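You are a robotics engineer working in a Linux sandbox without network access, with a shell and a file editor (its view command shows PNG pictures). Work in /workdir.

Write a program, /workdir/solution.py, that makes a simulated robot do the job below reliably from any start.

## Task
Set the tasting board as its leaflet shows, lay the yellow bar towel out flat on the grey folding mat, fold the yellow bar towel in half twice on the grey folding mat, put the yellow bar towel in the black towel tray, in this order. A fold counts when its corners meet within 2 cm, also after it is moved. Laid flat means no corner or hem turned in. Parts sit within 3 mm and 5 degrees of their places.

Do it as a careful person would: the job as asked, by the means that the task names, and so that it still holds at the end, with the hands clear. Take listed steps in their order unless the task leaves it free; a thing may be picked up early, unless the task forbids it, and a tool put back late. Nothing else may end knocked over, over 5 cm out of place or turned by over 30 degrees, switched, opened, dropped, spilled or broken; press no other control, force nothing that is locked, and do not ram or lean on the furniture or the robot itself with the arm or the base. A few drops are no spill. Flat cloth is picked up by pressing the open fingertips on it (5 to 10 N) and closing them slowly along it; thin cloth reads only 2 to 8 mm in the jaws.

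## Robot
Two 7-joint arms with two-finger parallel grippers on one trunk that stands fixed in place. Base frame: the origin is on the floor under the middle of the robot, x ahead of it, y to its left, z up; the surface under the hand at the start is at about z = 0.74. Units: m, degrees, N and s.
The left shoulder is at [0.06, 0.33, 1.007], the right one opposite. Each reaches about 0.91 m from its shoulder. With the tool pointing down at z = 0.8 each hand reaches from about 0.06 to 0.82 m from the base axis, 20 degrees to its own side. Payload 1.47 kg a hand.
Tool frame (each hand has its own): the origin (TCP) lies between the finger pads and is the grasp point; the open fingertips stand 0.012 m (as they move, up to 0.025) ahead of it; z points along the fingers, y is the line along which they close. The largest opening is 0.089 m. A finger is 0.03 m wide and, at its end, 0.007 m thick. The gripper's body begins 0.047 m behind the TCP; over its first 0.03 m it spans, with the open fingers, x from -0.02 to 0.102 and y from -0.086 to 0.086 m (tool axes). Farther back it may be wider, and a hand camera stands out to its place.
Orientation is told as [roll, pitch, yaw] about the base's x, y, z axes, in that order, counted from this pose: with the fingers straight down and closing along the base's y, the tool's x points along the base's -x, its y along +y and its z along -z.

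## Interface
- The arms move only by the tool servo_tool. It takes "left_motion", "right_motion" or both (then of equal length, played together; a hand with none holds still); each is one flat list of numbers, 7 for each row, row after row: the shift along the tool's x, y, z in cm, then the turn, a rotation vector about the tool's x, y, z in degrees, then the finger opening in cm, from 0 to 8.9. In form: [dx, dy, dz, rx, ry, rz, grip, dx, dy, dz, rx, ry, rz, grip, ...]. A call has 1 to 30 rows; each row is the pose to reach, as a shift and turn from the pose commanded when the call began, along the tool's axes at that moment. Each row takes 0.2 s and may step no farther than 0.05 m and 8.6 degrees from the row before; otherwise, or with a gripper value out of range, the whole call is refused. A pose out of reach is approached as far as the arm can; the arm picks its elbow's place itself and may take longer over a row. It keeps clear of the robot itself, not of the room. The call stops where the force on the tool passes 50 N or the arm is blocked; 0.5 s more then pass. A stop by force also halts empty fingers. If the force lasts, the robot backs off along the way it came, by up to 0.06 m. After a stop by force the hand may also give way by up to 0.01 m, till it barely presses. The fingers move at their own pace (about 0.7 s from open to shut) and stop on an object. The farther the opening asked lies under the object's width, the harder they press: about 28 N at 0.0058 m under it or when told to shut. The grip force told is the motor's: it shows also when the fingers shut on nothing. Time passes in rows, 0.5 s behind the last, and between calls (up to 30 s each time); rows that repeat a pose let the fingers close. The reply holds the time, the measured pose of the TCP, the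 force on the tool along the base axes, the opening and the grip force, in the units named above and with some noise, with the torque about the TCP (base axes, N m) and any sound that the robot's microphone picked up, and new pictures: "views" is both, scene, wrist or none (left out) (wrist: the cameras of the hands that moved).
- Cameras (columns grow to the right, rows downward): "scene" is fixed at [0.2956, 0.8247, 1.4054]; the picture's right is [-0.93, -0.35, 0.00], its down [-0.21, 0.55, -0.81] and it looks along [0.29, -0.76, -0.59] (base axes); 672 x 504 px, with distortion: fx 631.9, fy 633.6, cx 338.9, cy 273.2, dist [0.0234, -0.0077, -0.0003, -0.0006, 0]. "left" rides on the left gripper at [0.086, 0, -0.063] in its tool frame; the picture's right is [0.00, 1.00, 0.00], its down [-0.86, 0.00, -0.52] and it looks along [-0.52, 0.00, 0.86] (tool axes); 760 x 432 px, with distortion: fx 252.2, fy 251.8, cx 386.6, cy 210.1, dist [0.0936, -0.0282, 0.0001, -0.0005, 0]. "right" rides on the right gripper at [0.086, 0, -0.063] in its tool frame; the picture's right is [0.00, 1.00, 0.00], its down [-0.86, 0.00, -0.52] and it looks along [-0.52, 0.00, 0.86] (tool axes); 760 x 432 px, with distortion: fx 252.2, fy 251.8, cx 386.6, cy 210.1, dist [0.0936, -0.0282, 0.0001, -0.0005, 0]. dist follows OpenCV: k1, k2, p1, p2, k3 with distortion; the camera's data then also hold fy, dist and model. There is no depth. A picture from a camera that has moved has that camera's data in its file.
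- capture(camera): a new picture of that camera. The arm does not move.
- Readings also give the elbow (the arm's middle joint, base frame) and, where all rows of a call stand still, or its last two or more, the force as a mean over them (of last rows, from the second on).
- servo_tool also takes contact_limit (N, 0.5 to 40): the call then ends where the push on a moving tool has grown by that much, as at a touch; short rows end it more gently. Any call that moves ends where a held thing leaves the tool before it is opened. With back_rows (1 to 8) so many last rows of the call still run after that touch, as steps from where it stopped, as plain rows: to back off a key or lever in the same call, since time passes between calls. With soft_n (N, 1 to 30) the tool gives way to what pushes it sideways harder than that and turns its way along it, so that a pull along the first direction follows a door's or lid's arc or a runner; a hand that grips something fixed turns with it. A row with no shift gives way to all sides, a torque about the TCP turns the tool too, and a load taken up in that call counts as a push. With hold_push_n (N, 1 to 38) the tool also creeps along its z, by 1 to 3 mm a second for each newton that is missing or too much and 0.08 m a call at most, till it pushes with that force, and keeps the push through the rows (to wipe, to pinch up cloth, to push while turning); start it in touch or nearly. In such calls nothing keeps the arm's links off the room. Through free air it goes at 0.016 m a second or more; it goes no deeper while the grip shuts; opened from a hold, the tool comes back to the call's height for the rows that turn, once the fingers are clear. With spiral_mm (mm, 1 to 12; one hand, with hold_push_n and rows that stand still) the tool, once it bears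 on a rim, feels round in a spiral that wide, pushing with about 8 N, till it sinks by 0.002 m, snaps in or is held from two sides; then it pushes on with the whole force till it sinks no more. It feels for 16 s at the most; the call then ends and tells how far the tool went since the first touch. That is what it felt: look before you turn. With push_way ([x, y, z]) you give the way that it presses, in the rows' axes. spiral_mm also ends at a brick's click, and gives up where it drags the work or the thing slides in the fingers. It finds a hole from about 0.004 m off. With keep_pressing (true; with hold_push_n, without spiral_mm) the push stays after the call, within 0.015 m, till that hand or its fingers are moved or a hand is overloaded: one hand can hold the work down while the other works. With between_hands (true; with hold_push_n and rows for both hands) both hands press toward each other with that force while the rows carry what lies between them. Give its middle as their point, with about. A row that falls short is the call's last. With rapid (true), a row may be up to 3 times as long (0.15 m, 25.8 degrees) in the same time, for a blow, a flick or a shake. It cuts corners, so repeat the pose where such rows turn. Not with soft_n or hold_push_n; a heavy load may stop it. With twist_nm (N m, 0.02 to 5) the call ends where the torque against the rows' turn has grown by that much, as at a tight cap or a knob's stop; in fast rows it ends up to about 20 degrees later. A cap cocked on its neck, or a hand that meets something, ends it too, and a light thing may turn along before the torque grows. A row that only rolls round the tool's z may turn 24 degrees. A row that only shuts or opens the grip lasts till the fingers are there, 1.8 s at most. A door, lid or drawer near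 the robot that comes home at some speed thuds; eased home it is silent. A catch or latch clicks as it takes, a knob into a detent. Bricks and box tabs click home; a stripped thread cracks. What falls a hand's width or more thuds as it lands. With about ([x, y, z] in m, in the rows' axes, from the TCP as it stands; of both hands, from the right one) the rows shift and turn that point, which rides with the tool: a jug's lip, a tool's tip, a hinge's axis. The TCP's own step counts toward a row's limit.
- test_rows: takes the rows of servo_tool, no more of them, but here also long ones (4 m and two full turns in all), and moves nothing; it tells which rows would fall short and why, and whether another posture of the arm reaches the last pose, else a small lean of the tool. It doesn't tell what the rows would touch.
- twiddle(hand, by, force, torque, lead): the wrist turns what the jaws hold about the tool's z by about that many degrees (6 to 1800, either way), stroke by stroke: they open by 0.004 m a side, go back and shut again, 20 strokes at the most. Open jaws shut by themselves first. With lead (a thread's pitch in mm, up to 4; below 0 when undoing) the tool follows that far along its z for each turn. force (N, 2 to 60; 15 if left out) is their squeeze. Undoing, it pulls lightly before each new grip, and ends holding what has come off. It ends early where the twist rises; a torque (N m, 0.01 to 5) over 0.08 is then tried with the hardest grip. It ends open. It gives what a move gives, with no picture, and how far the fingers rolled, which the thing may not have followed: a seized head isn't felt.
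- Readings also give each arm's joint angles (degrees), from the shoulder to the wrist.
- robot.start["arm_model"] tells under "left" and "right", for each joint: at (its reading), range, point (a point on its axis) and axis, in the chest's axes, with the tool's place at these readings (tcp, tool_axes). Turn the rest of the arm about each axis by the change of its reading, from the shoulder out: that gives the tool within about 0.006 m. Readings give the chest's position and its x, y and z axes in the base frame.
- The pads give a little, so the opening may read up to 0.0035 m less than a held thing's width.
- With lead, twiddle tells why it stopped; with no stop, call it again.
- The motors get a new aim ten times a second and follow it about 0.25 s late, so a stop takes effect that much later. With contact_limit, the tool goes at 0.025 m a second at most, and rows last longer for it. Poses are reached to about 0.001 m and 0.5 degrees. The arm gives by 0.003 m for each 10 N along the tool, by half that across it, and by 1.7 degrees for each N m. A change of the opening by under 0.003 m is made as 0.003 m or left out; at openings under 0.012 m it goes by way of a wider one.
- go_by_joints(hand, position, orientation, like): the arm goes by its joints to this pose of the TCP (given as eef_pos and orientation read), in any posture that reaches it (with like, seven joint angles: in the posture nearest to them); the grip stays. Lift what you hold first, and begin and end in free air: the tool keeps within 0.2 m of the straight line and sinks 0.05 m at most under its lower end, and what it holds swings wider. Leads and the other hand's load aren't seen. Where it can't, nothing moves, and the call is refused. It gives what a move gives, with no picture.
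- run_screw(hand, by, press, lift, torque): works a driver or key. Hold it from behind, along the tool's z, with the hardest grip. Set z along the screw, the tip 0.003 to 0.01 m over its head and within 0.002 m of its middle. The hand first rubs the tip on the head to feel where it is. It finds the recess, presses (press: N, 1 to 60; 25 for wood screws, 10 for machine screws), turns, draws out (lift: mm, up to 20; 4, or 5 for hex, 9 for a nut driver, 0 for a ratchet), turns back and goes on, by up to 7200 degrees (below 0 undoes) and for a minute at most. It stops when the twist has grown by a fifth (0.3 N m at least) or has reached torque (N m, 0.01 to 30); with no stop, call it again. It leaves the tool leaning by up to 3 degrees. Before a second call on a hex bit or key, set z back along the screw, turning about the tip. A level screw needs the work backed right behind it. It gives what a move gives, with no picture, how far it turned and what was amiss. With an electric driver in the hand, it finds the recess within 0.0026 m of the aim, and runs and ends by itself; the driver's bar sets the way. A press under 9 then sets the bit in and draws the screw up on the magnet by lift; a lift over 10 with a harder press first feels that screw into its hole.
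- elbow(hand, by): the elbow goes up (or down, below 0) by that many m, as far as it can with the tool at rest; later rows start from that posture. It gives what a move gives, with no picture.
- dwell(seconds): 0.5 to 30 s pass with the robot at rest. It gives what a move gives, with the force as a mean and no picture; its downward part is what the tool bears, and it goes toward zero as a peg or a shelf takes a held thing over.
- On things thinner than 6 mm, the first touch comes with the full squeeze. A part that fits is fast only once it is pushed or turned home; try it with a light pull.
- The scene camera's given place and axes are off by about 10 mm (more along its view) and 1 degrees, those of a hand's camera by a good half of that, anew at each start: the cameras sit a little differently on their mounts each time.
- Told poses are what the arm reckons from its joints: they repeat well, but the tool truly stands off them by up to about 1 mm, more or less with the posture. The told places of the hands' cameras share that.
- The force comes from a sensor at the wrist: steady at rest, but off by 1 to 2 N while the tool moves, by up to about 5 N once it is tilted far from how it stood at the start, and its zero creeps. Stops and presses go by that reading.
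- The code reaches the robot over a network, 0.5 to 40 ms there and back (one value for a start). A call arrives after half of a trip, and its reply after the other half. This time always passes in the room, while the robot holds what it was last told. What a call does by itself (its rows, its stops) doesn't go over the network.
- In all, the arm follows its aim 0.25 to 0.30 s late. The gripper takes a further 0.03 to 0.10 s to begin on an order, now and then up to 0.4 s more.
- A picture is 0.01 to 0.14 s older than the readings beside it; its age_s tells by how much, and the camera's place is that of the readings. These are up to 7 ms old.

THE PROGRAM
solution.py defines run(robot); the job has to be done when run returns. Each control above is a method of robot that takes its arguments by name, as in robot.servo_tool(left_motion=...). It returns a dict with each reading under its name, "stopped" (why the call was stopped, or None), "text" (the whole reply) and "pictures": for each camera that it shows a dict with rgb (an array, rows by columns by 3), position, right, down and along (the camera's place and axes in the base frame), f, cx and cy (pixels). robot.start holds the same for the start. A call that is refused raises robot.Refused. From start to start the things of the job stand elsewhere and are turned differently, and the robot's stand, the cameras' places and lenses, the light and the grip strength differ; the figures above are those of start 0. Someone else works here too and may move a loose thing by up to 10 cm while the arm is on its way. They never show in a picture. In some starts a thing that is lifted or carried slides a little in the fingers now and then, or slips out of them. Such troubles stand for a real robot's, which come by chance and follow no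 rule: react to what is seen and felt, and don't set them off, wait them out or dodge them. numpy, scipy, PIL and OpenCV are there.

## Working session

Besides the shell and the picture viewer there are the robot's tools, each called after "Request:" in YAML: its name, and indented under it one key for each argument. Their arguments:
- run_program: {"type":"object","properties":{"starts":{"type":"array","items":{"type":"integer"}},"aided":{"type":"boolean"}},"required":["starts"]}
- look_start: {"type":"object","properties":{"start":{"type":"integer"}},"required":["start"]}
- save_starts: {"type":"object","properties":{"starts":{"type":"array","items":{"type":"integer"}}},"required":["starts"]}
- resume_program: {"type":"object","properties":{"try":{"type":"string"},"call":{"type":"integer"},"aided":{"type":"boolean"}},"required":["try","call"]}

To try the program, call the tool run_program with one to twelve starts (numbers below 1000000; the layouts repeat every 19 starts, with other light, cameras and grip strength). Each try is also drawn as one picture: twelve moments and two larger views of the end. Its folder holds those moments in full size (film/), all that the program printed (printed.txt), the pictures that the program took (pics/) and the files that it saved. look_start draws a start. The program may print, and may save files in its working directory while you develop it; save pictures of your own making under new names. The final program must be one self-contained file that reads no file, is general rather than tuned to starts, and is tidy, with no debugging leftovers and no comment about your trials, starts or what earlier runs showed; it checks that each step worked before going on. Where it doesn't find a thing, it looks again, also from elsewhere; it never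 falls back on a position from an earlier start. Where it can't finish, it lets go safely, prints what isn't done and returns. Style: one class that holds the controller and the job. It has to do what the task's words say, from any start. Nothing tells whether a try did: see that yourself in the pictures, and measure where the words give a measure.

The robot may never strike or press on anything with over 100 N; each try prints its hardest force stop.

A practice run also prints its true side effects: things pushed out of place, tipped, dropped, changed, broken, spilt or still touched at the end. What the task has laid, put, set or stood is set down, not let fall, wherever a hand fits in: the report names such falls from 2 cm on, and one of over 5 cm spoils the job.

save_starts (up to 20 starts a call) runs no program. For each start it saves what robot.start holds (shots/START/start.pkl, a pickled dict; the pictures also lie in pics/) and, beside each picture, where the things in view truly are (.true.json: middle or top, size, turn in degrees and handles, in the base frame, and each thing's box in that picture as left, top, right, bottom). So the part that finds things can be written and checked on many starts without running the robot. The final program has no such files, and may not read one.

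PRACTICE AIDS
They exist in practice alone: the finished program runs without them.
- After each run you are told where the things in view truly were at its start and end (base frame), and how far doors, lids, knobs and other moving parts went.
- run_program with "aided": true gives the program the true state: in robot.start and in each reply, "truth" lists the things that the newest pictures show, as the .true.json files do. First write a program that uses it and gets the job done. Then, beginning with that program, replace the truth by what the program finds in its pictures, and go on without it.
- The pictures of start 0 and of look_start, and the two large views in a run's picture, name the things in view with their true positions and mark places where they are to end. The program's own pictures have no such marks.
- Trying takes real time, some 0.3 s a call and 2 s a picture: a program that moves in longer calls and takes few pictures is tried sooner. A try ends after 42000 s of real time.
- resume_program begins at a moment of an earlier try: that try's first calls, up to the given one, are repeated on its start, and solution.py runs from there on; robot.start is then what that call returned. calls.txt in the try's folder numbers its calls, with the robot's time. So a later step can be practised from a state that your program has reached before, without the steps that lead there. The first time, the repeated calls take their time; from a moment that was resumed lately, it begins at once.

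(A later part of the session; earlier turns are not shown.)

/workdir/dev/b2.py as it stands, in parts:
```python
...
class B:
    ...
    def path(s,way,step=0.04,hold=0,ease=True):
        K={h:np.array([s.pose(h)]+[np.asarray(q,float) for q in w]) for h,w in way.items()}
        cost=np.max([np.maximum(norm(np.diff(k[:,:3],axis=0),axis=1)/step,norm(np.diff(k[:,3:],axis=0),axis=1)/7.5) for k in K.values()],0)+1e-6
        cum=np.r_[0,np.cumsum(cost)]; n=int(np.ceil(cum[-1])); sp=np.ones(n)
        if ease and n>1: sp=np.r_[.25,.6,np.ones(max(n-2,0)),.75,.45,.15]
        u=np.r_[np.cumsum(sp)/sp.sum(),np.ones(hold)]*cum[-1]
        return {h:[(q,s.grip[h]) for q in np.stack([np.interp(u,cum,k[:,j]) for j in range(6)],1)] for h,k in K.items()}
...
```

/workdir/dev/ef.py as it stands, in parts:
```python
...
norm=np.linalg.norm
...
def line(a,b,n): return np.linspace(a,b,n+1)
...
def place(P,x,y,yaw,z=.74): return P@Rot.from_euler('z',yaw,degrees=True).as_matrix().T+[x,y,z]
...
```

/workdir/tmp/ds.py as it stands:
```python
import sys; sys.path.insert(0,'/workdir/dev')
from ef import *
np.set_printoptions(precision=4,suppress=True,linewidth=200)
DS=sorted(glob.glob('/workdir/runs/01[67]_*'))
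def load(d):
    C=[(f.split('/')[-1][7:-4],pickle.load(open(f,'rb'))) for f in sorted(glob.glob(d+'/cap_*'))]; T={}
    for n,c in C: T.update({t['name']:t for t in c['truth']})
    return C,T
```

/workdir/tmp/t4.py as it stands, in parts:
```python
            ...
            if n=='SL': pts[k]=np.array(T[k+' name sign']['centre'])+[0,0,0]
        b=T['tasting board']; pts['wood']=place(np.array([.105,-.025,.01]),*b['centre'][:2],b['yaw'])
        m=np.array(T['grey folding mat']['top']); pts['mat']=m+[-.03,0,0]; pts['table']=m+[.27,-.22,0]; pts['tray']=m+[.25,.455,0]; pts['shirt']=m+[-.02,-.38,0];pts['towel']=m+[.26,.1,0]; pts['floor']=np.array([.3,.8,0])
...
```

View /workdir/tmp/a.png

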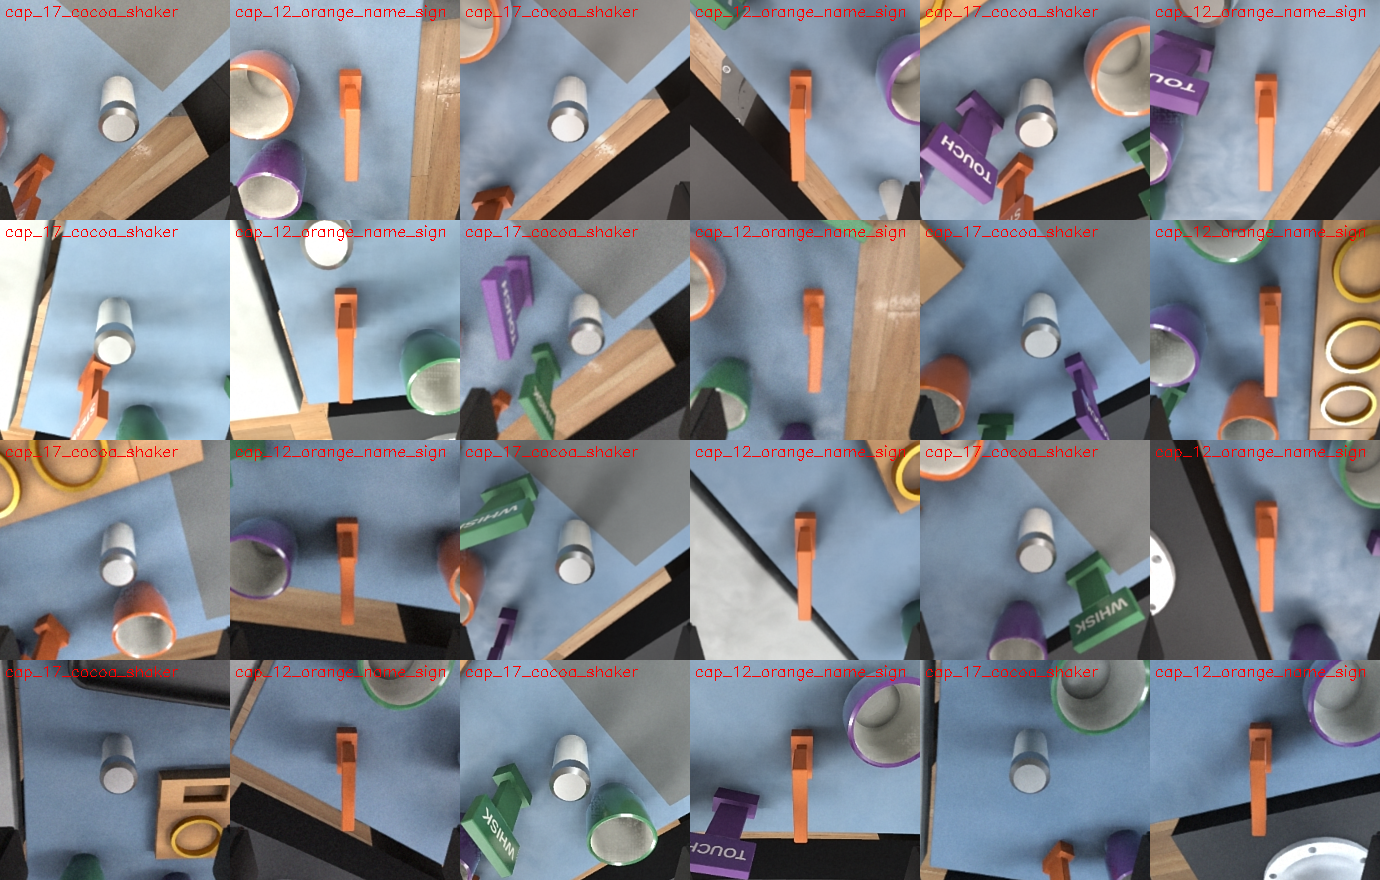

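```bash
cd /workdir; mkdir -p src; cat > src/00_head.py <<'EOF'
"""Set the tasting board, then lay out, fold and stow the bar towel."""
import itertools

import cv2
import numpy as np
from numpy.linalg import norm
from scipy import ndimage
from scipy.spatial.transform import Rotation

LEFT, RIGHT = 'left', 'right'
HANDS = (LEFT, RIGHT)
SIDE = {LEFT: 1, RIGHT: -1}
SHOULDER = {hand: np.array([0.06, 0.33 * SIDE[hand]]) for hand in HANDS}
TABLE = 0.74
OPEN = 0.089


def vec(*values):
    return np.array(values, float)


def unit(heading):
    return vec(np.cos(np.radians(heading)), np.sin(np.radians(heading)))


def heading(v):
    return float(np.degrees(np.arctan2(v[1], v[0])))


def wrap(angle, period=360):
    return (angle + period / 2) % period - period / 2


def ramp(x, zero, one):
    return np.clip((x - zero) / (one - zero), 0, 1)


def frame(xy, yaw=0.0, z=TABLE):
    """4 x 4 pose of an upright thing."""
    pose = np.eye(4)
    pose[:3, :3] = Rotation.from_euler('z', yaw, degrees=True).as_matrix()
    pose[:3, 3] = xy[0], xy[1], z
    return pose


def carry(pose, points):
    return np.asarray(points) @ pose[:3, :3].T + pose[:3, 3]


def circle(radius, z, x=0.0, y=0.0):
    turn = np.linspace(0, 2 * np.pi, 33)
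    return np.stack([x + radius * np.cos(turn), y + radius * np.sin(turn), np.full(33, z)], 1)


def rectangle(half_x, half_y, z, x=0.0, y=0.0):
    return np.array([(x + i * half_x, y + j * half_y, z)
                     for i, j in ((1, 1), (-1, 1), (-1, -1), (1, -1), (1, 1))])


def block(half_x, half_y, foot, top, x=0.0, y=0.0):
    return np.vstack([rectangle(half_x, half_y, z, x, y)[:4] for z in (foot, top)])


def lathe(*profile):
    return np.vstack([circle(radius, z)[:-1] for radius, z in profile])


EOF
cat > src/30_see.py <<'EOF'
    # ------------------------------------------------------------------ pictures

    def look(self, camera):
        return self.view(self.robot.capture(camera=camera)['pictures'][camera], camera)

    def view(self, picture, camera):
        """A picture with its camera's data, colour maps and the hand that took it."""
        view = dict(picture, camera=camera, tool=self.tool(camera), width=self.width(camera))
        view['axes'] = np.array([picture['right'], picture['down'], picture['along']])
        view['image'] = cv2.GaussianBlur(picture['rgb'].astype(np.float32), (0, 0), 0.7)
        hue, sat, value = cv2.split(cv2.cvtColor(view['image'] / 255, cv2.COLOR_RGB2HSV))
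        for name, (middle, spread, least) in HUES.items():
            view[name] = ramp(abs(wrap(hue - middle)), 1.5 * spread, spread) * ramp(sat, least / 2, least)
        view['white'] = ramp(sat, 0.24, 0.12) * ramp(value, 0.2, 0.35)
        view['free'] = ~self.shadow(view, [(self.fingers(view['width']), view['tool'])])
        return view

    @staticmethod
    def fingers(width):
        tip = np.interp(width, *FINGERTIP)
        return {'solids': [np.array([(x, side * (width / 2 + y), tip - back)
                                     for back, thick in ((0, 0.007), (0.04, 0.02), (0.075, 0.04))
                                     for x in (-0.015, 0.015) for y in (0, thick)]) for side in (1, -1)]}

    def project(self, view, points, mount=None):
        """Pixels of points of the base frame; mount is the camera's offset from its told place."""
        mount = self.mount[view['camera']] if mount is None else mount
        seen = (np.asarray(points) - view['position']) @ view['axes'].T - mount[3:]
        seen = seen @ Rotation.from_rotvec(mount[:3]).as_matrix()
        depth = np.maximum(seen[..., 2], 1e-3)
        x, y = seen[..., 0] / depth, seen[..., 1] / depth
        k1, k2, p1, p2, _ = view['dist']
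        r2 = np.minimum(x * x + y * y, 3.2)
        gain = 1 + k1 * r2 + k2 * r2 * r2
        return np.stack([view['f'] * (x * gain + 2 * p1 * x * y + p2 * (r2 + 2 * x * x)) + view['cx'],
                         view['fy'] * (y * gain + p1 * (r2 + 2 * y * y) + 2 * p2 * x * y) + view['cy']], -1)

    @staticmethod
    def sample(image, pixels):
        pixels = np.atleast_2d(pixels).astype(np.float32)
        flat = pixels.ndim == 2
        values = cv2.remap(image.astype(np.float32, copy=False), pixels[None] if flat else pixels,
                           None, cv2.INTER_LINEAR)
        return values[0] if flat else values

    def shadow(self, view, things, margin=3):
        """Mask of the pixels that the given (shape, pose) pairs cover."""
        mask = np.zeros(view['rgb'].shape[:2], np.uint8)
        for shape, pose in things:
            for solid in shape['solids']:
                pixels = np.clip(self.project(view, carry(pose, solid)), -5000, 5000)
                cv2.fillConvexPoly(mask, cv2.convexHull(pixels.round().astype(np.int32)), 1)
        return cv2.dilate(mask, np.ones((2 * margin + 1,) * 2, np.uint8)) > 0

    def outline(self, view, shape, pose):
        """Short pieces (start, end; own frame) of the edges that a shape shows in a view."""
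        def pieces(line):
            cuts = [np.linspace(a, b, int(norm(b - a) / shape['step']) + 2) for a, b in zip(line, line[1:])]
            return np.concatenate([np.stack([cut[:-1], cut[1:]], 1) for cut in cuts])

        pixels = [self.project(view, carry(pose, solid)).astype(np.float32) for solid in shape['solids']]
        hulls = [cv2.convexHull(p, returnPoints=False).ravel() for p in pixels]
        edges = [pieces(line) for line in shape['lines']]
        for i, (solid, hull) in enumerate(zip(shape['solids'], hulls)):
            rim = pieces(solid[np.r_[hull, hull[0]]])
            middles = self.project(view, carry(pose, rim.mean(1))).tolist()
            edges.append(rim[[all(cv2.pointPolygonTest(pixels[j][hulls[j]], m, True) < -0.3
                                  for j in range(len(hulls)) if j != i) for m in middles]])
        return np.concatenate(edges)

    def match(self, view, edges, free, reach, slide):
        """For each piece of edge the nearest edge in the picture: its pixel, normal and weight."""
        start, end = self.project(view, edges).transpose(1, 0, 2)
        middle, along = (start + end) / 2, end - start
        normal = along[:, ::-1] * (1, -1) / (norm(along, axis=1, keepdims=True) + 1e-9)
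        shown = (self.sample(free, middle) > 0.99) & (norm(along, axis=1) > 0.5)
        shown &= ((middle > 4) & (middle < vec(*free.shape[::-1]) - 5)).all(1)
        if slide and shown.any():
            shifts = np.array(list(itertools.product(range(-slide, slide + 1), repeat=2)))
            spots = middle[shown] + shifts[:, None]
            step = self.sample(view['image'], spots + normal[shown]) - self.sample(view['image'], spots - normal[shown])
            middle = middle + shifts[np.minimum(norm(step, axis=-1), 40).mean(1).argmax()]
        offsets = np.arange(-reach - 1, reach + 1.01, 0.5)
        profile = self.sample(view['image'], middle[:, None] + normal[:, None] * offsets[:, None])
        slope = norm(profile[:, 2:] - profile[:, :-2], axis=-1)
        before, here, after, offsets = slope[:, :-2], slope[:, 1:-1], slope[:, 2:], offsets[2:-2]
        peak = (here >= before) & (here >= after)
        best = np.arange(len(here)), (np.minimum(here, 30) * peak * np.exp(-(offsets / reach) ** 2)).argmax(1)
        bend = np.minimum(before[best] - 2 * here[best] + after[best], -1e-3)
        offset = offsets[best[1]] + 0.25 * (before[best] - after[best]) / bend * peak[best]
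        weight = ramp(here[best], 3, 12) * peak[best]
        return (middle + normal * offset[:, None])[shown], normal[shown], weight[shown], shown

    def fit(self, views, shape, pose, slack, reaches=(4, 3, 2, 2, 1.5), slide=0, hiders=(), calibrate=False):
        """Move a shape till its edges lie on those in the views.

        slack tells how far it may go along and about its own axes (m, degrees). With calibrate, the
        camera's mount is fitted too. Returns the pose and the share of its edges that were found.
        """
        def moved(x):
            step = np.eye(4)
            step[:3, :3], step[:3, 3] = Rotation.from_rotvec(x[3:6], degrees=True).as_matrix(), x[:3]
            return pose @ step

        def misfit(x):
            return np.concatenate([((self.project(view, carry(moved(x), points), x[6:]) - found) * normal).sum(1)
                                   for view, points, found, normal, _ in matches])

        camera = views[0]['camera']
        frees = [view['free'] & ~self.shadow(view, hiders) for view in views]
        scale = np.r_[slack, np.full(6, 0.01 * calibrate)]
        loose = np.flatnonzero(scale)
        x = np.r_[np.zeros(6), self.mount[camera]]
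        for stage, reach in enumerate(reaches):
            matches = []
            for view, free in zip(views, frees):
                edges = self.outline(view, shape, moved(x))
                *found, shown = self.match(view, carry(moved(x), edges), free, reach, slide * (stage == 0))
                matches.append((view, edges[shown].mean(1), *found))
            weight = np.concatenate([m[-1] for m in matches])
            if weight.sum() < 8:
                return pose, 0.0
            for turn in range(3):
                error = misfit(x)
                trust = weight if slide and stage == turn == 0 else weight / (1 + (3 * error / reach) ** 2)
                slopes = np.stack([(misfit(x + 1e-3 * scale * (np.arange(12) == i)) - error) * 1e3 for i in loose], 1)
                x[loose] -= scale[loose] * np.linalg.solve(
                    slopes.T * trust @ slopes + np.eye(len(loose)),
                    slopes.T * trust @ error + x[loose] / scale[loose])
            self.mount[camera] = x[6:].copy()
        return moved(x), float(np.mean(weight * ramp(abs(misfit(x)), 1.0, 0.5)))

    def level(self, view, image, area, height, cell):
        """An image of a view as it falls on a level plane; rows go along x, columns along y."""
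        xs, ys = (np.arange(low, high, cell) for low, high in area)
        grid = np.stack(np.broadcast_arrays(xs[:, None], ys[None], TABLE + height), -1)
        return self.sample(image, self.project(view, grid))

EOF
cat > tmp/t5.py <<'EOF'
import sys; sys.path.insert(0,'/workdir/dev')
from ds import *
src=open('/workdir/src/00_head.py').read()+'''
FINGERTIP=([0,.02,.03,.04,.05,.07,.089],[.0245,.0255,.0254,.0246,.0233,.019,.0125])
HUES={'orange':(14,8,.45),'green':(140,26,.25),'purple':(277,24,.25),'wood':(38,16,.2)}
class J:
    def __init__(s): s.mount={h:np.zeros(6) for h in HANDS}
    def tool(s,h):
        T=np.eye(4); T[:3,:3]=Rotation.from_euler('xyz',s.last[h+'_orientation'],degrees=True).as_matrix()@np.diag([-1,1,-1]); T[:3,3]=s.last[h+'_eef_pos']; return T
    def width(s,h): return s.last[h+'_width']
'''+open('/workdir/src/30_see.py').read()
exec(src)
def mk(j,n,c): j.last=c['state']; return j.view(c,'right' if n=='SR' else 'left')
def board(g):
    mid,pitch,rv,ri,ro,rz,sv,sw,sd,u,vv,si,so,sz,bz,bv,be=g; L=[]
    for k in(-1,0,1):
        x=mid+k*pitch; L+=[circle(ri,rz,x,rv),circle(ro,rz,x,rv),rectangle(sw,sd,.024,x,sv)]
    L+=[circle(si,sz,u,vv),circle(so,sz,u,vv),rectangle((be+.1275)/2,(.0525-bv)/2,.024,(be-.1275)/2,(.0525+bv)/2),np.array([(-.1275,.02,bz),(-.1275,-.0525,bz),(.1275,-.0525,bz),(.1275,.0525,bz)])]
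    return dict(solids=[],lines=L,step=.005)
def sign(g):
    fx,fy,fz,sx,sy,px,py,pz,top=g
    return dict(solids=[block(fx,fy,0,fz),block(sx,sy,fz,pz),block(px,py,pz,top)],lines=[],step=.003)
def cup(g):
    r0,r1,r2,r3,ri,top=g
    return dict(solids=[lathe((r0,0),(r1,.012),(r2,.03),(r3,top))],lines=[circle(ri,top)],step=.003)
def shaker(g):
    r0,r1,z1,z2,r2,top=g
    return dict(solids=[lathe((r0,0),(r0,z1)),lathe((r1,z1),(r1,z2),(r2,top))],lines=[circle(r2,top)],step=.003)
G=dict(board=[-.0225,.066,-.019,.0211,.0255,.0163,.036,.0187,.0088,.1054,.0273,.0144,.0183,.0286,.010,.0205,.0825],sign=[.0175,.008,.012,.011,.003,.025,.0035,.052,.08],cup=[.018,.021,.0245,.026,.023,.052],shaker=[.0125,.013,.044,.055,.0105,.058])
F=dict(board=board,sign=sign,cup=cup,shaker=shaker)
if __name__=='__main__':
  import os
  if os.path.exists('G.pkl'): G=pickle.load(open('G.pkl','rb'))
  O={k:[] for k in G}
  for d in DS[::2]:
    C,T=load(d); j=J(); Vs=[(n,mk(j,n,c)) for n,c in C if n!='SR']; b=T['tasting board']
    bv=[v for n,v in Vs if n in('SL','board')]
    p,q=j.fit(bv,board(G['board']),frame(b['centre'],b['yaw']),(.02,.02,0,0,0,5),slide=14,calibrate=True,reaches=(3,3,3,2,2,1.5,1.5))
    O['board'].append((j,bv[-3:],p)); out=[]
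    for n,t in T.items():
        k=n.split()[-1]
        if k in('sign','cup','shaker'):
            vs=[v for m,v in Vs if m==n.replace(' ','_')]
            p2,q2=j.fit(vs,F[k](G[k]),frame(t['centre'],t['yaw']),(.01,.01,0,0,0,5*(k=='sign')),reaches=(2,2,1.5)); out+=[*((p2[:2,3]-t['centre'][:2])*1000).round(1),round(q2,2)]
            near=[v for m,v in Vs if m not in('SL','board') and norm(v['tool'][:2,3]-t['centre'][:2])<.12]
            O[k].append((j,near,p2))
    print(d[-3:],((p[:2,3]-b['centre'][:2])*1000).round(1),round(q,2),(j.mount['left']*1000).round(1),*out[:6],'|',*out[-3:])
  for k in G:
    g=np.array(G[k])
    for it in range(3):
        A=np.eye(len(g))*1e6; B=np.zeros(len(g))
        for j,vs,p in O[k]:
            for v in vs:
                E=j.outline(v,F[k](g),p); m,n,w,sh=j.match(v,carry(p,E),v['free'],2.5,0); E=E[sh].mean(1)
                if not len(E): continue
                s0=F[k](g); X=np.vstack(s0['solids']+s0['lines'])
                r=lambda E:((j.project(v,carry(p,E))-m)*n).sum(1); e=r(E); Jm=[]
                # move each sample with the nearest model edge
                segs_=[(a,b) for a in range(len(X)) for b in range(len(X)) if a<b and (b-a in(1,3,4,31,32,33,63,64,65))]
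                Sa,Sb=X[[a for a,b in segs_]],X[[b for a,b in segs_]]; D=Sb-Sa; u=np.clip(((E[:,None]-Sa)*D).sum(-1)/((D*D).sum(-1)+1e-12),0,1); dist=norm(Sa+u[...,None]*D-E[:,None],axis=-1); i=dist.argmin(1); uu=u[np.arange(len(E)),i][:,None]; ia,ib=np.array(segs_)[i].T
                for a in range(len(g)):
                    h=g.copy(); h[a]+=1e-5; s1=F[k](h); dX=np.vstack(s1['solids']+s1['lines'])-X
                    Jm.append((r(E+dX[ia]*(1-uu)+dX[ib]*uu)-e)/1e-5)
                Jm=np.array(Jm).T; w=w/(1+(e/.8)**2); A+=Jm.T*w@Jm; B+=Jm.T*w@e
        g-=np.linalg.solve(A,B)*1.3
    G[k]=g; print(k,g)
  pickle.dump(G,open('G.pkl','wb'))
EOF
cd tmp; rm -f G.pkl; time python t5.py
```

```text
190 [ 0.2 -0.8] 0.71 [-1.3  4.6  6.3 -2.2  0.9 -3.2] 0.6 -0.1 0.43 -0.0 0.7 0.71 | -1.1 1.3 0.76
192 [0.8 0.1] 0.71 [ 7.4 -8.8  0.8  7.   1.6 -4.3] 0.1 -0.2 0.45 -0.2 -0.5 0.7 | -0.6 2.3 0.66
194 [-0.3 -0.8] 0.73 [-12.1  -0.1  -7.2   0.9  -5.    1.8] 0.3 -0.2 0.34 -1.4 0.9 0.61 | -2.2 1.0 0.54
196 [0.2 1.5] 0.59 [ -9.   -3.4 -10.4  -4.5   1.1 -12.8] -0.7 0.6 0.66 -0.4 1.7 0.76 | -1.1 0.6 0.69
198 [ 0.9 -0.1] 0.71 [ 4.2 12.5  2.   2.5 -3.3 -6.5] 0.3 0.7 0.29 0.2 -1.7 0.49 | -1.2 0.7 0.56
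200 [-0.   0.4] 0.74 [-1.  -0.8  4.2  1.8  2.  -7.2] 0.3 -0.1 0.4 -0.9 0.1 0.64 | -2.0 1.4 0.66
202 [-0.  -0.6] 0.67 [-13.    3.3  -0.8   0.    4.5  -2.9] 0.8 -0.6 0.34 -0.1 0.0 0.48 | -1.0 0.7 0.66
204 [ 1.6 -1. ] 0.72 [ 5.1 -2.   4.2  4.   0.3 -1.7] -0.3 -0.7 0.37 0.9 -0.8 0.64 | -0.1 0.1 0.57
206 [-0.2 -0.1] 0.73 [-5.3  7.5 -5.8 -4.3  1.6 -1.4] 0.6 -0.1 0.37 -0.6 -0.3 0.66 | -2.0 0.5 0.57
208 [-2.  -0.2] 0.65 [ 1.4  1.1  1.9  4.8  1.7 -3.9] 0.7 -0.0 0.41 -0.5 1.6 0.71 | -1.8 1.3 0.73
board [-0.0225  0.066  -0.0187  0.0212  0.0258  0.0166  0.0362  0.0187  0.0089  0.1052  0.0273  0.0143  0.0182  0.0289  0.0154  0.0206  0.0824]
sign [0.0174 0.0081 0.0135 0.0112 0.0038 0.0247 0.0038 0.054  0.0803]
cup [0.0177 0.0217 0.0245 0.0258 0.0232 0.0528]
shaker [0.0129 0.0134 0.0455 0.0537 0.0106 0.0586]
real	0m20.661s
user	0m19.646s
sys	0m1.587s
```

```bash
cd /workdir/tmp; python t5.py | tail -4; cat > t6.py <<'EOF'
from t5 import *
G=pickle.load(open('G.pkl','rb'))
def draw(j,v,shape,p,sc=4,half=(80,80)):
    E=carry(p,j.outline(v,shape,p).mean(1)); U=j.project(v,E); c=((U.min(0)+U.max(0))/2).astype(int)
    im=cv2.resize(cv2.copyMakeBorder(v['rgb'][:,:,::-1],200,200,200,200,0)[c[1]+200-half[1]:c[1]+200+half[1],c[0]+200-half[0]:c[0]+200+half[0]],None,fx=sc,fy=sc,interpolation=cv2.INTER_CUBIC)
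    for q in (U-c+half+.5)*sc-.5: cv2.circle(im,tuple(np.round(q).astype(int).tolist()),1,(0,0,255),-1)
    return im
if __name__=='__main__':
    C,T=load(DS[2]); j=J(); Vs=[(n,mk(j,n,c)) for n,c in C if n!='SR']; b=T['tasting board']
    bv=[v for n,v in Vs if n in('SL','board')]
    p,q=j.fit(bv,board(G['board']),frame(b['centre'],b['yaw']),(.02,.02,0,0,0,5),slide=14,calibrate=True,reaches=(3,3,3,2,2,1.5,1.5))
    ims=[draw(j,bv[-2],board(G['board']),p,4,(200,110))]; row=[]
    for n in('green name sign','purple name sign','green tasting cup','cocoa shaker'):
        t=T[n];k=n.split()[-1]; v=dict(Vs)[n.replace(' ','_')]
        p2,q2=j.fit([v],F[k](G[k]),frame(t['centre'],t['yaw']),(.01,.01,0,0,0,5*(k=='sign')),reaches=(2,2,1.5)); row.append(draw(j,v,F[k](G[k]),p2,4,(50,65)))
    cv2.imwrite('a.png',np.vstack([ims[0],np.hstack(row)]))
EOF
python t6.py
```

```text
board [-0.0225  0.066  -0.0187  0.0211  0.0259  0.0164  0.0362  0.0187  0.0089  0.1052  0.0273  0.0143  0.0182  0.0289  0.0158  0.0206  0.0825]
sign [0.0173 0.0081 0.0146 0.0114 0.004  0.0246 0.0041 0.0557 0.0801]
cup [0.0172 0.0219 0.0245 0.0256 0.0235 0.0536]
shaker [0.013  0.0134 0.0458 0.0532 0.0106 0.059 ]
```

View /workdir/tmp/a.png

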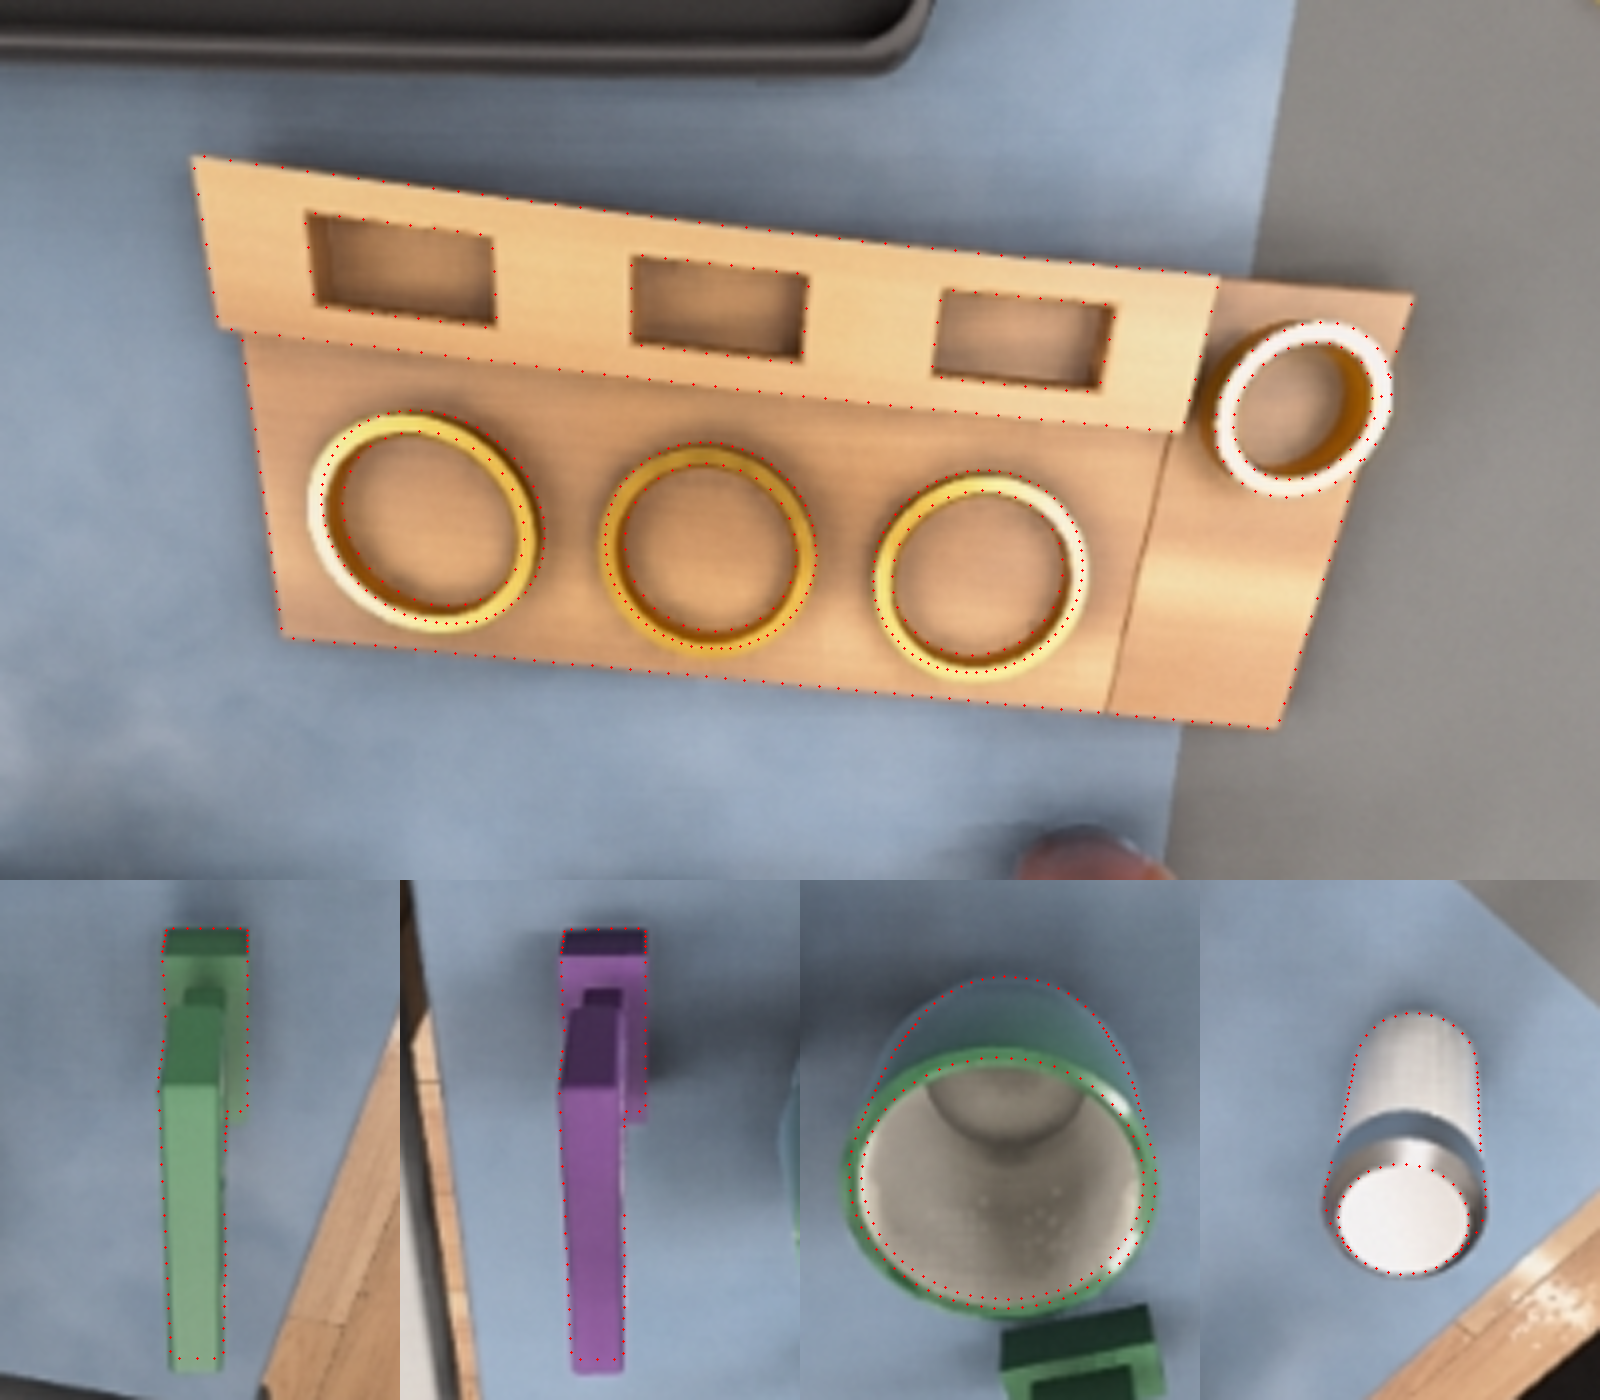

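```bash
cd /workdir/tmp; python - <<'EOF'
from t5 import *
G['board'][5]=.024; G['board'][14]=.015; G['board'][13]=.031
pickle.dump(G,open('G.pkl','wb'))
EOF
python t5.py | tail -4; python t5.py | tail -4;  python t5.py; python t6.py
```

```text
board [-0.0224  0.066  -0.0187  0.022   0.0256  0.0237  0.0361  0.0187  0.0089  0.1054  0.0273  0.0143  0.0183  0.0288  0.0158  0.0205  0.0826]
sign [0.0174 0.0081 0.013  0.0112 0.0037 0.0248 0.0039 0.0531 0.0791]
cup [0.0176 0.0217 0.0246 0.0257 0.0231 0.0529]
shaker [0.0129 0.0134 0.045  0.054  0.0106 0.0588]
board [-0.0224  0.066  -0.0187  0.022   0.0256  0.0237  0.0362  0.0187  0.0089  0.1054  0.0273  0.0143  0.0183  0.0289  0.0159  0.0205  0.0827]
sign [0.0173 0.0082 0.0142 0.0114 0.0038 0.0247 0.0041 0.0539 0.0782]
cup [0.0172 0.0219 0.0248 0.0255 0.0235 0.0537]
shaker [0.013  0.0134 0.0458 0.0534 0.0106 0.0593]
190 [ 0.2 -0.7] 0.93 [-2.   4.5  6.5 -2.2  0.7 -3.3] 0.6 0.2 0.39 -0.1 0.4 0.91 | -0.6 1.1 0.89
192 [0.9 0.2] 0.95 [ 7.1 -9.2  0.6  7.1  1.5 -4.5] -0.4 0.2 0.39 0.0 -0.3 0.9 | -0.2 1.9 0.89
194 [-0.2 -0.6] 0.95 [-12.7  -0.5  -7.2   1.1  -5.2   1.6] -0.2 0.0 0.43 -1.5 0.6 0.91 | -1.6 0.6 0.89
196 [0.7 1. ] 0.89 [ -8.7   0.8  -6.8  -5.9   2.3 -16.5] -1.0 -0.1 0.39 0.0 1.9 0.93 | -1.3 1.5 0.79
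198 [ 0.9 -0.2] 0.92 [ 3.5 12.3  2.   2.6 -3.5 -6.8] -0.5 0.2 0.44 0.4 -1.5 0.91 | -0.5 0.4 0.84
200 [0.1 0.6] 0.97 [-2.  -0.9  4.2  1.8  1.8 -7.8] -0.6 0.4 0.49 -0.8 0.5 0.92 | -1.6 1.2 0.89
202 [-0.  -0.4] 0.94 [-12.    3.2  -1.    0.    4.8  -2.8] -0.7 0.0 0.48 -0.2 0.1 0.91 | -0.5 0.7 0.81
204 [ 1.6 -0.9] 0.96 [ 5.2 -1.9  4.2  4.   0.3 -1.8] -0.3 -0.1 0.64 1.2 -0.7 0.92 | 0.3 -0.2 0.91
206 [-0.2 -0.3] 0.93 [-5.2  7.7 -5.6 -4.3  1.6 -1.6] 0.3 0.0 0.4 -0.5 -0.5 0.89 | -1.5 0.3 0.88
208 [-1.5 -0.7] 0.97 [ 1.8 -1.   0.   5.4  2.4 -6.2] 0.2 0.0 0.36 -0.7 1.3 0.82 | -2.0 1.3 0.87
board [-0.0224  0.066  -0.0187  0.022   0.0256  0.0237  0.0362  0.0187  0.0089  0.1055  0.0273  0.0143  0.0183  0.0289  0.016   0.0205  0.0827]
sign [0.0173 0.0082 0.0151 0.0116 0.0038 0.0247 0.0042 0.0547 0.078 ]
cup [0.0172 0.022  0.0248 0.0253 0.0237 0.0544]
shaker [0.0129 0.0134 0.0466 0.0532 0.0105 0.0599]
```

View /workdir/tmp/a.png

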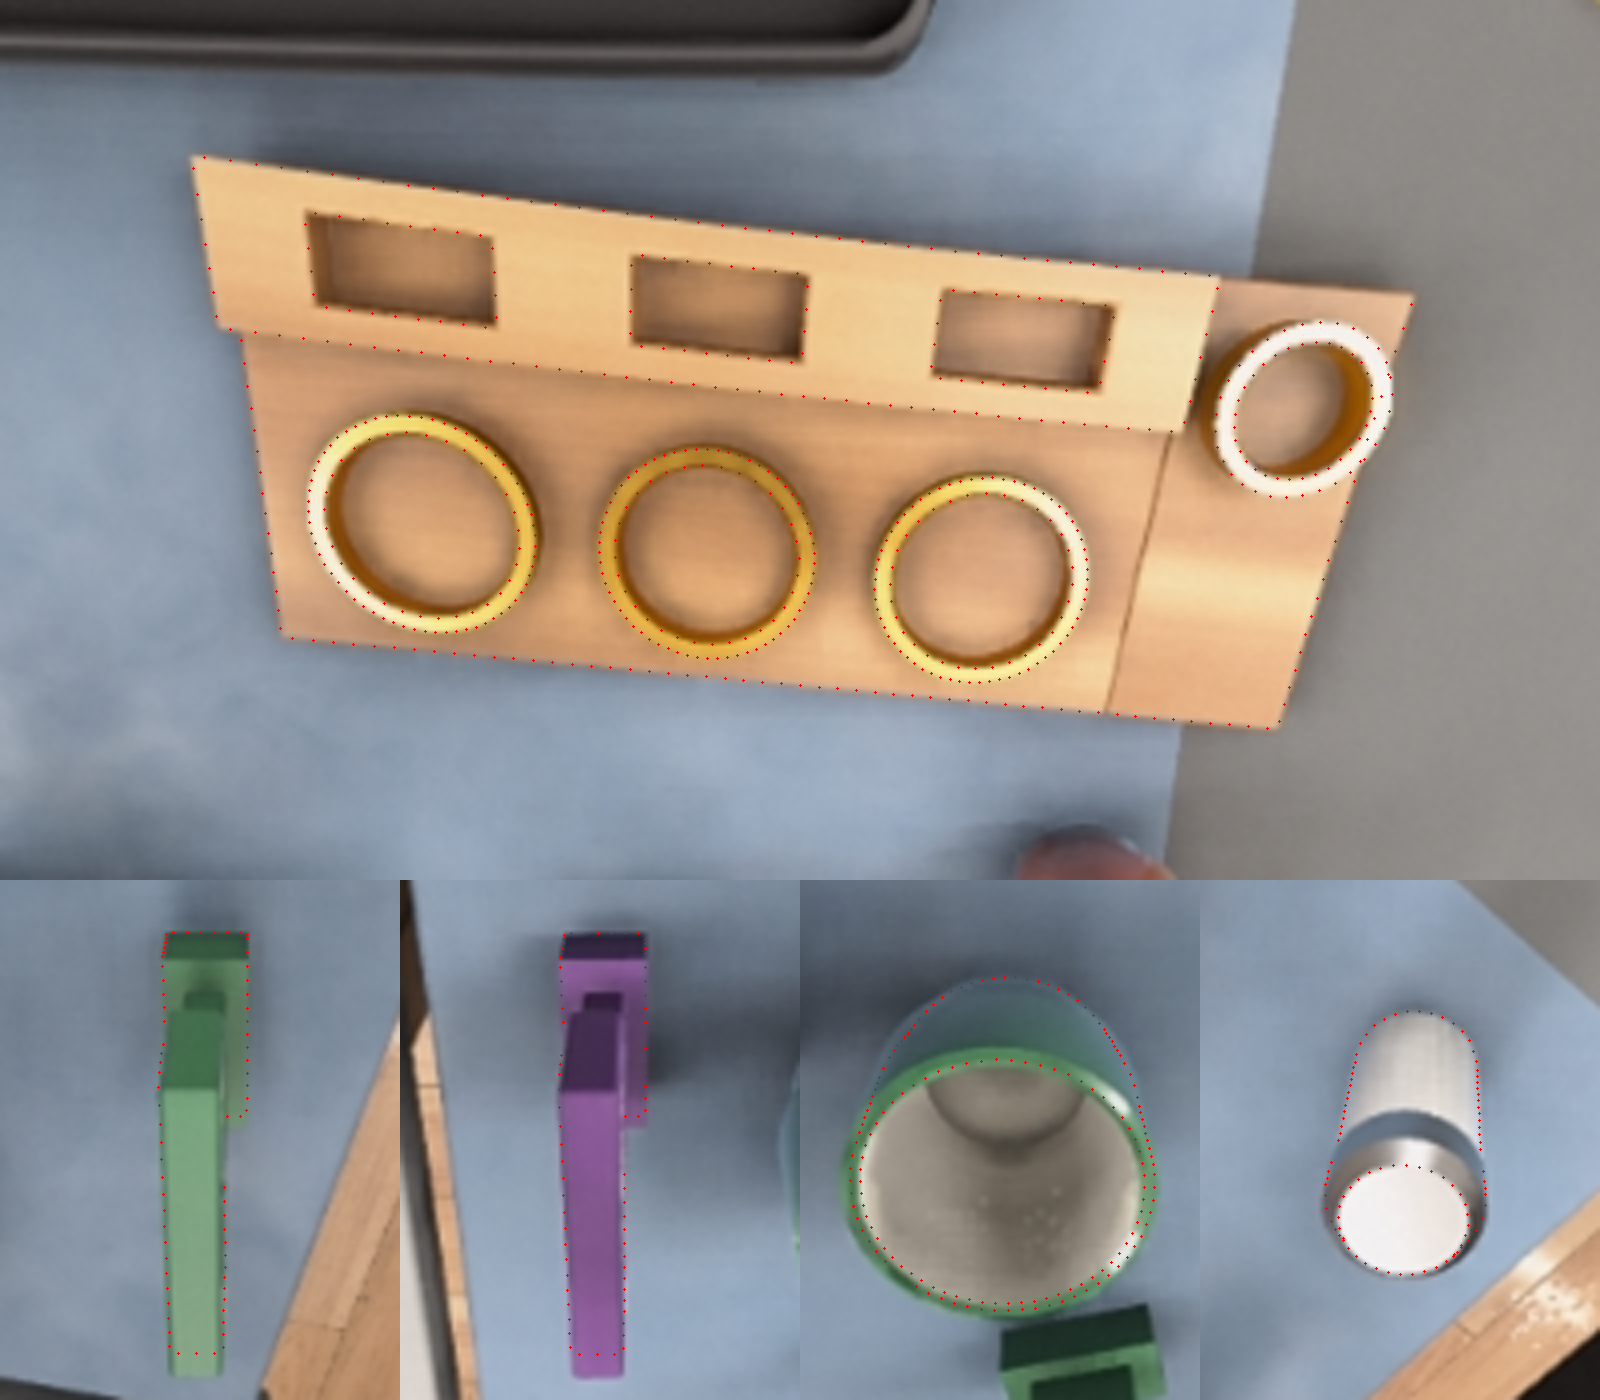

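```bash
cd /workdir/tmp; sed -i 's/rectangle(sw,sd,.024,/rectangle(sw,sd,.019,/; s#(.0525-bv)/2,.024#(.0525-bv)/2,.019#' t5.py; python - <<'EOF'
from t5 import *
G['board']=[-.0225,.066,-.0187,.022,.0256,.019,.0362,.0187,.0089,.1055,.0273,.0143,.0183,.024,.011,.0205,.0827]
pickle.dump(G,open('G.pkl','wb'))
EOF
python t5.py | tail -4;  python t5.py | tail -4; python t5.py; python t6.py
```

```text
board [-0.0225  0.066  -0.0187  0.022   0.0256  0.0188  0.0362  0.0187  0.0089  0.1055  0.0273  0.0143  0.0183  0.0239  0.0111  0.0205  0.0827]
sign [0.0177 0.0079 0.0161 0.0117 0.0036 0.0247 0.0038 0.0544 0.0798]
cup [0.0195 0.0217 0.0241 0.026  0.0231 0.0519]
shaker [0.0127 0.0132 0.0465 0.0542 0.0102 0.0582]
board [-0.0225  0.0661 -0.0187  0.022   0.0257  0.0187  0.0362  0.0187  0.0089  0.1055  0.0273  0.0143  0.0183  0.0238  0.011   0.0205  0.0827]
sign [0.0178 0.0079 0.0161 0.0117 0.0037 0.0247 0.0038 0.0544 0.0797]
cup [0.0198 0.0223 0.0239 0.026  0.0231 0.0519]
shaker [0.0127 0.0132 0.0475 0.0538 0.0102 0.0582]
190 [ 0.2 -0.7] 0.93 [-0.2  4.3  6.6 -2.2 -0.9  1.2] -0.3 -0.1 0.81 -0.1 -0.3 0.99 | 0.4 -0.1 0.88
192 [0.9 0.2] 0.95 [ 9.  -9.5  0.7  7.2  0.  -0. ] 0.5 0.7 0.78 0.6 0.0 0.96 | 0.6 0.6 0.89
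194 [-0.2 -0.7] 0.95 [-11.   -0.4  -7.2   1.1  -6.7   6.1] -0.9 -0.9 0.79 -1.3 -0.1 0.98 | -0.2 -0.5 0.89
196 [0.7 1. ] 0.89 [ -7.1   0.6  -6.9  -5.8   0.8 -12. ] 0.3 0.7 0.78 0.2 1.2 0.98 | -0.1 0.5 0.76
198 [ 0.9 -0.2] 0.92 [ 5.5 12.1  2.1  2.7 -4.9 -2.3] 0.5 -0.6 0.74 0.8 -0.9 0.96 | 0.7 -0.7 0.84
200 [0.2 0.5] 0.97 [ 0.3 -0.7  4.1  1.8  0.4 -3.3] 0.1 0.2 0.75 -0.3 0.6 0.97 | -0.3 0.5 0.9
202 [-0.  -0.4] 0.94 [-9.4  3.3 -1.2  0.   3.5  1.7] -0.1 -0.5 0.75 -0.1 0.5 1.0 | 0.4 -0.2 0.81
204 [ 1.6 -0.9] 0.97 [ 7.2 -2.2  4.4  4.1 -1.2  2.7] 0.8 0.1 0.79 1.6 -0.8 0.96 | 1.3 -1.3 0.91
206 [-0.2 -0.2] 0.93 [-3.1  7.8 -5.7 -4.4  0.2  3. ] -0.5 -0.7 0.76 0.0 -0.3 0.98 | -0.1 -0.2 0.88
208 [-1.5 -0.7] 0.97 [ 4.  -1.   0.   5.4  1.  -1.7] -1.5 0.7 0.76 -0.9 0.8 0.94 | -0.7 0.4 0.86
board [-0.0225  0.0661 -0.0188  0.022   0.0257  0.0186  0.0362  0.0187  0.0089  0.1056  0.0273  0.0143  0.0183  0.0237  0.011   0.0205  0.0828]
sign [0.0178 0.0079 0.016  0.0117 0.0037 0.0247 0.0039 0.0544 0.0796]
cup [0.0197 0.0226 0.0239 0.026  0.0231 0.0519]
shaker [0.0127 0.0133 0.0484 0.0534 0.0102 0.0582]
```

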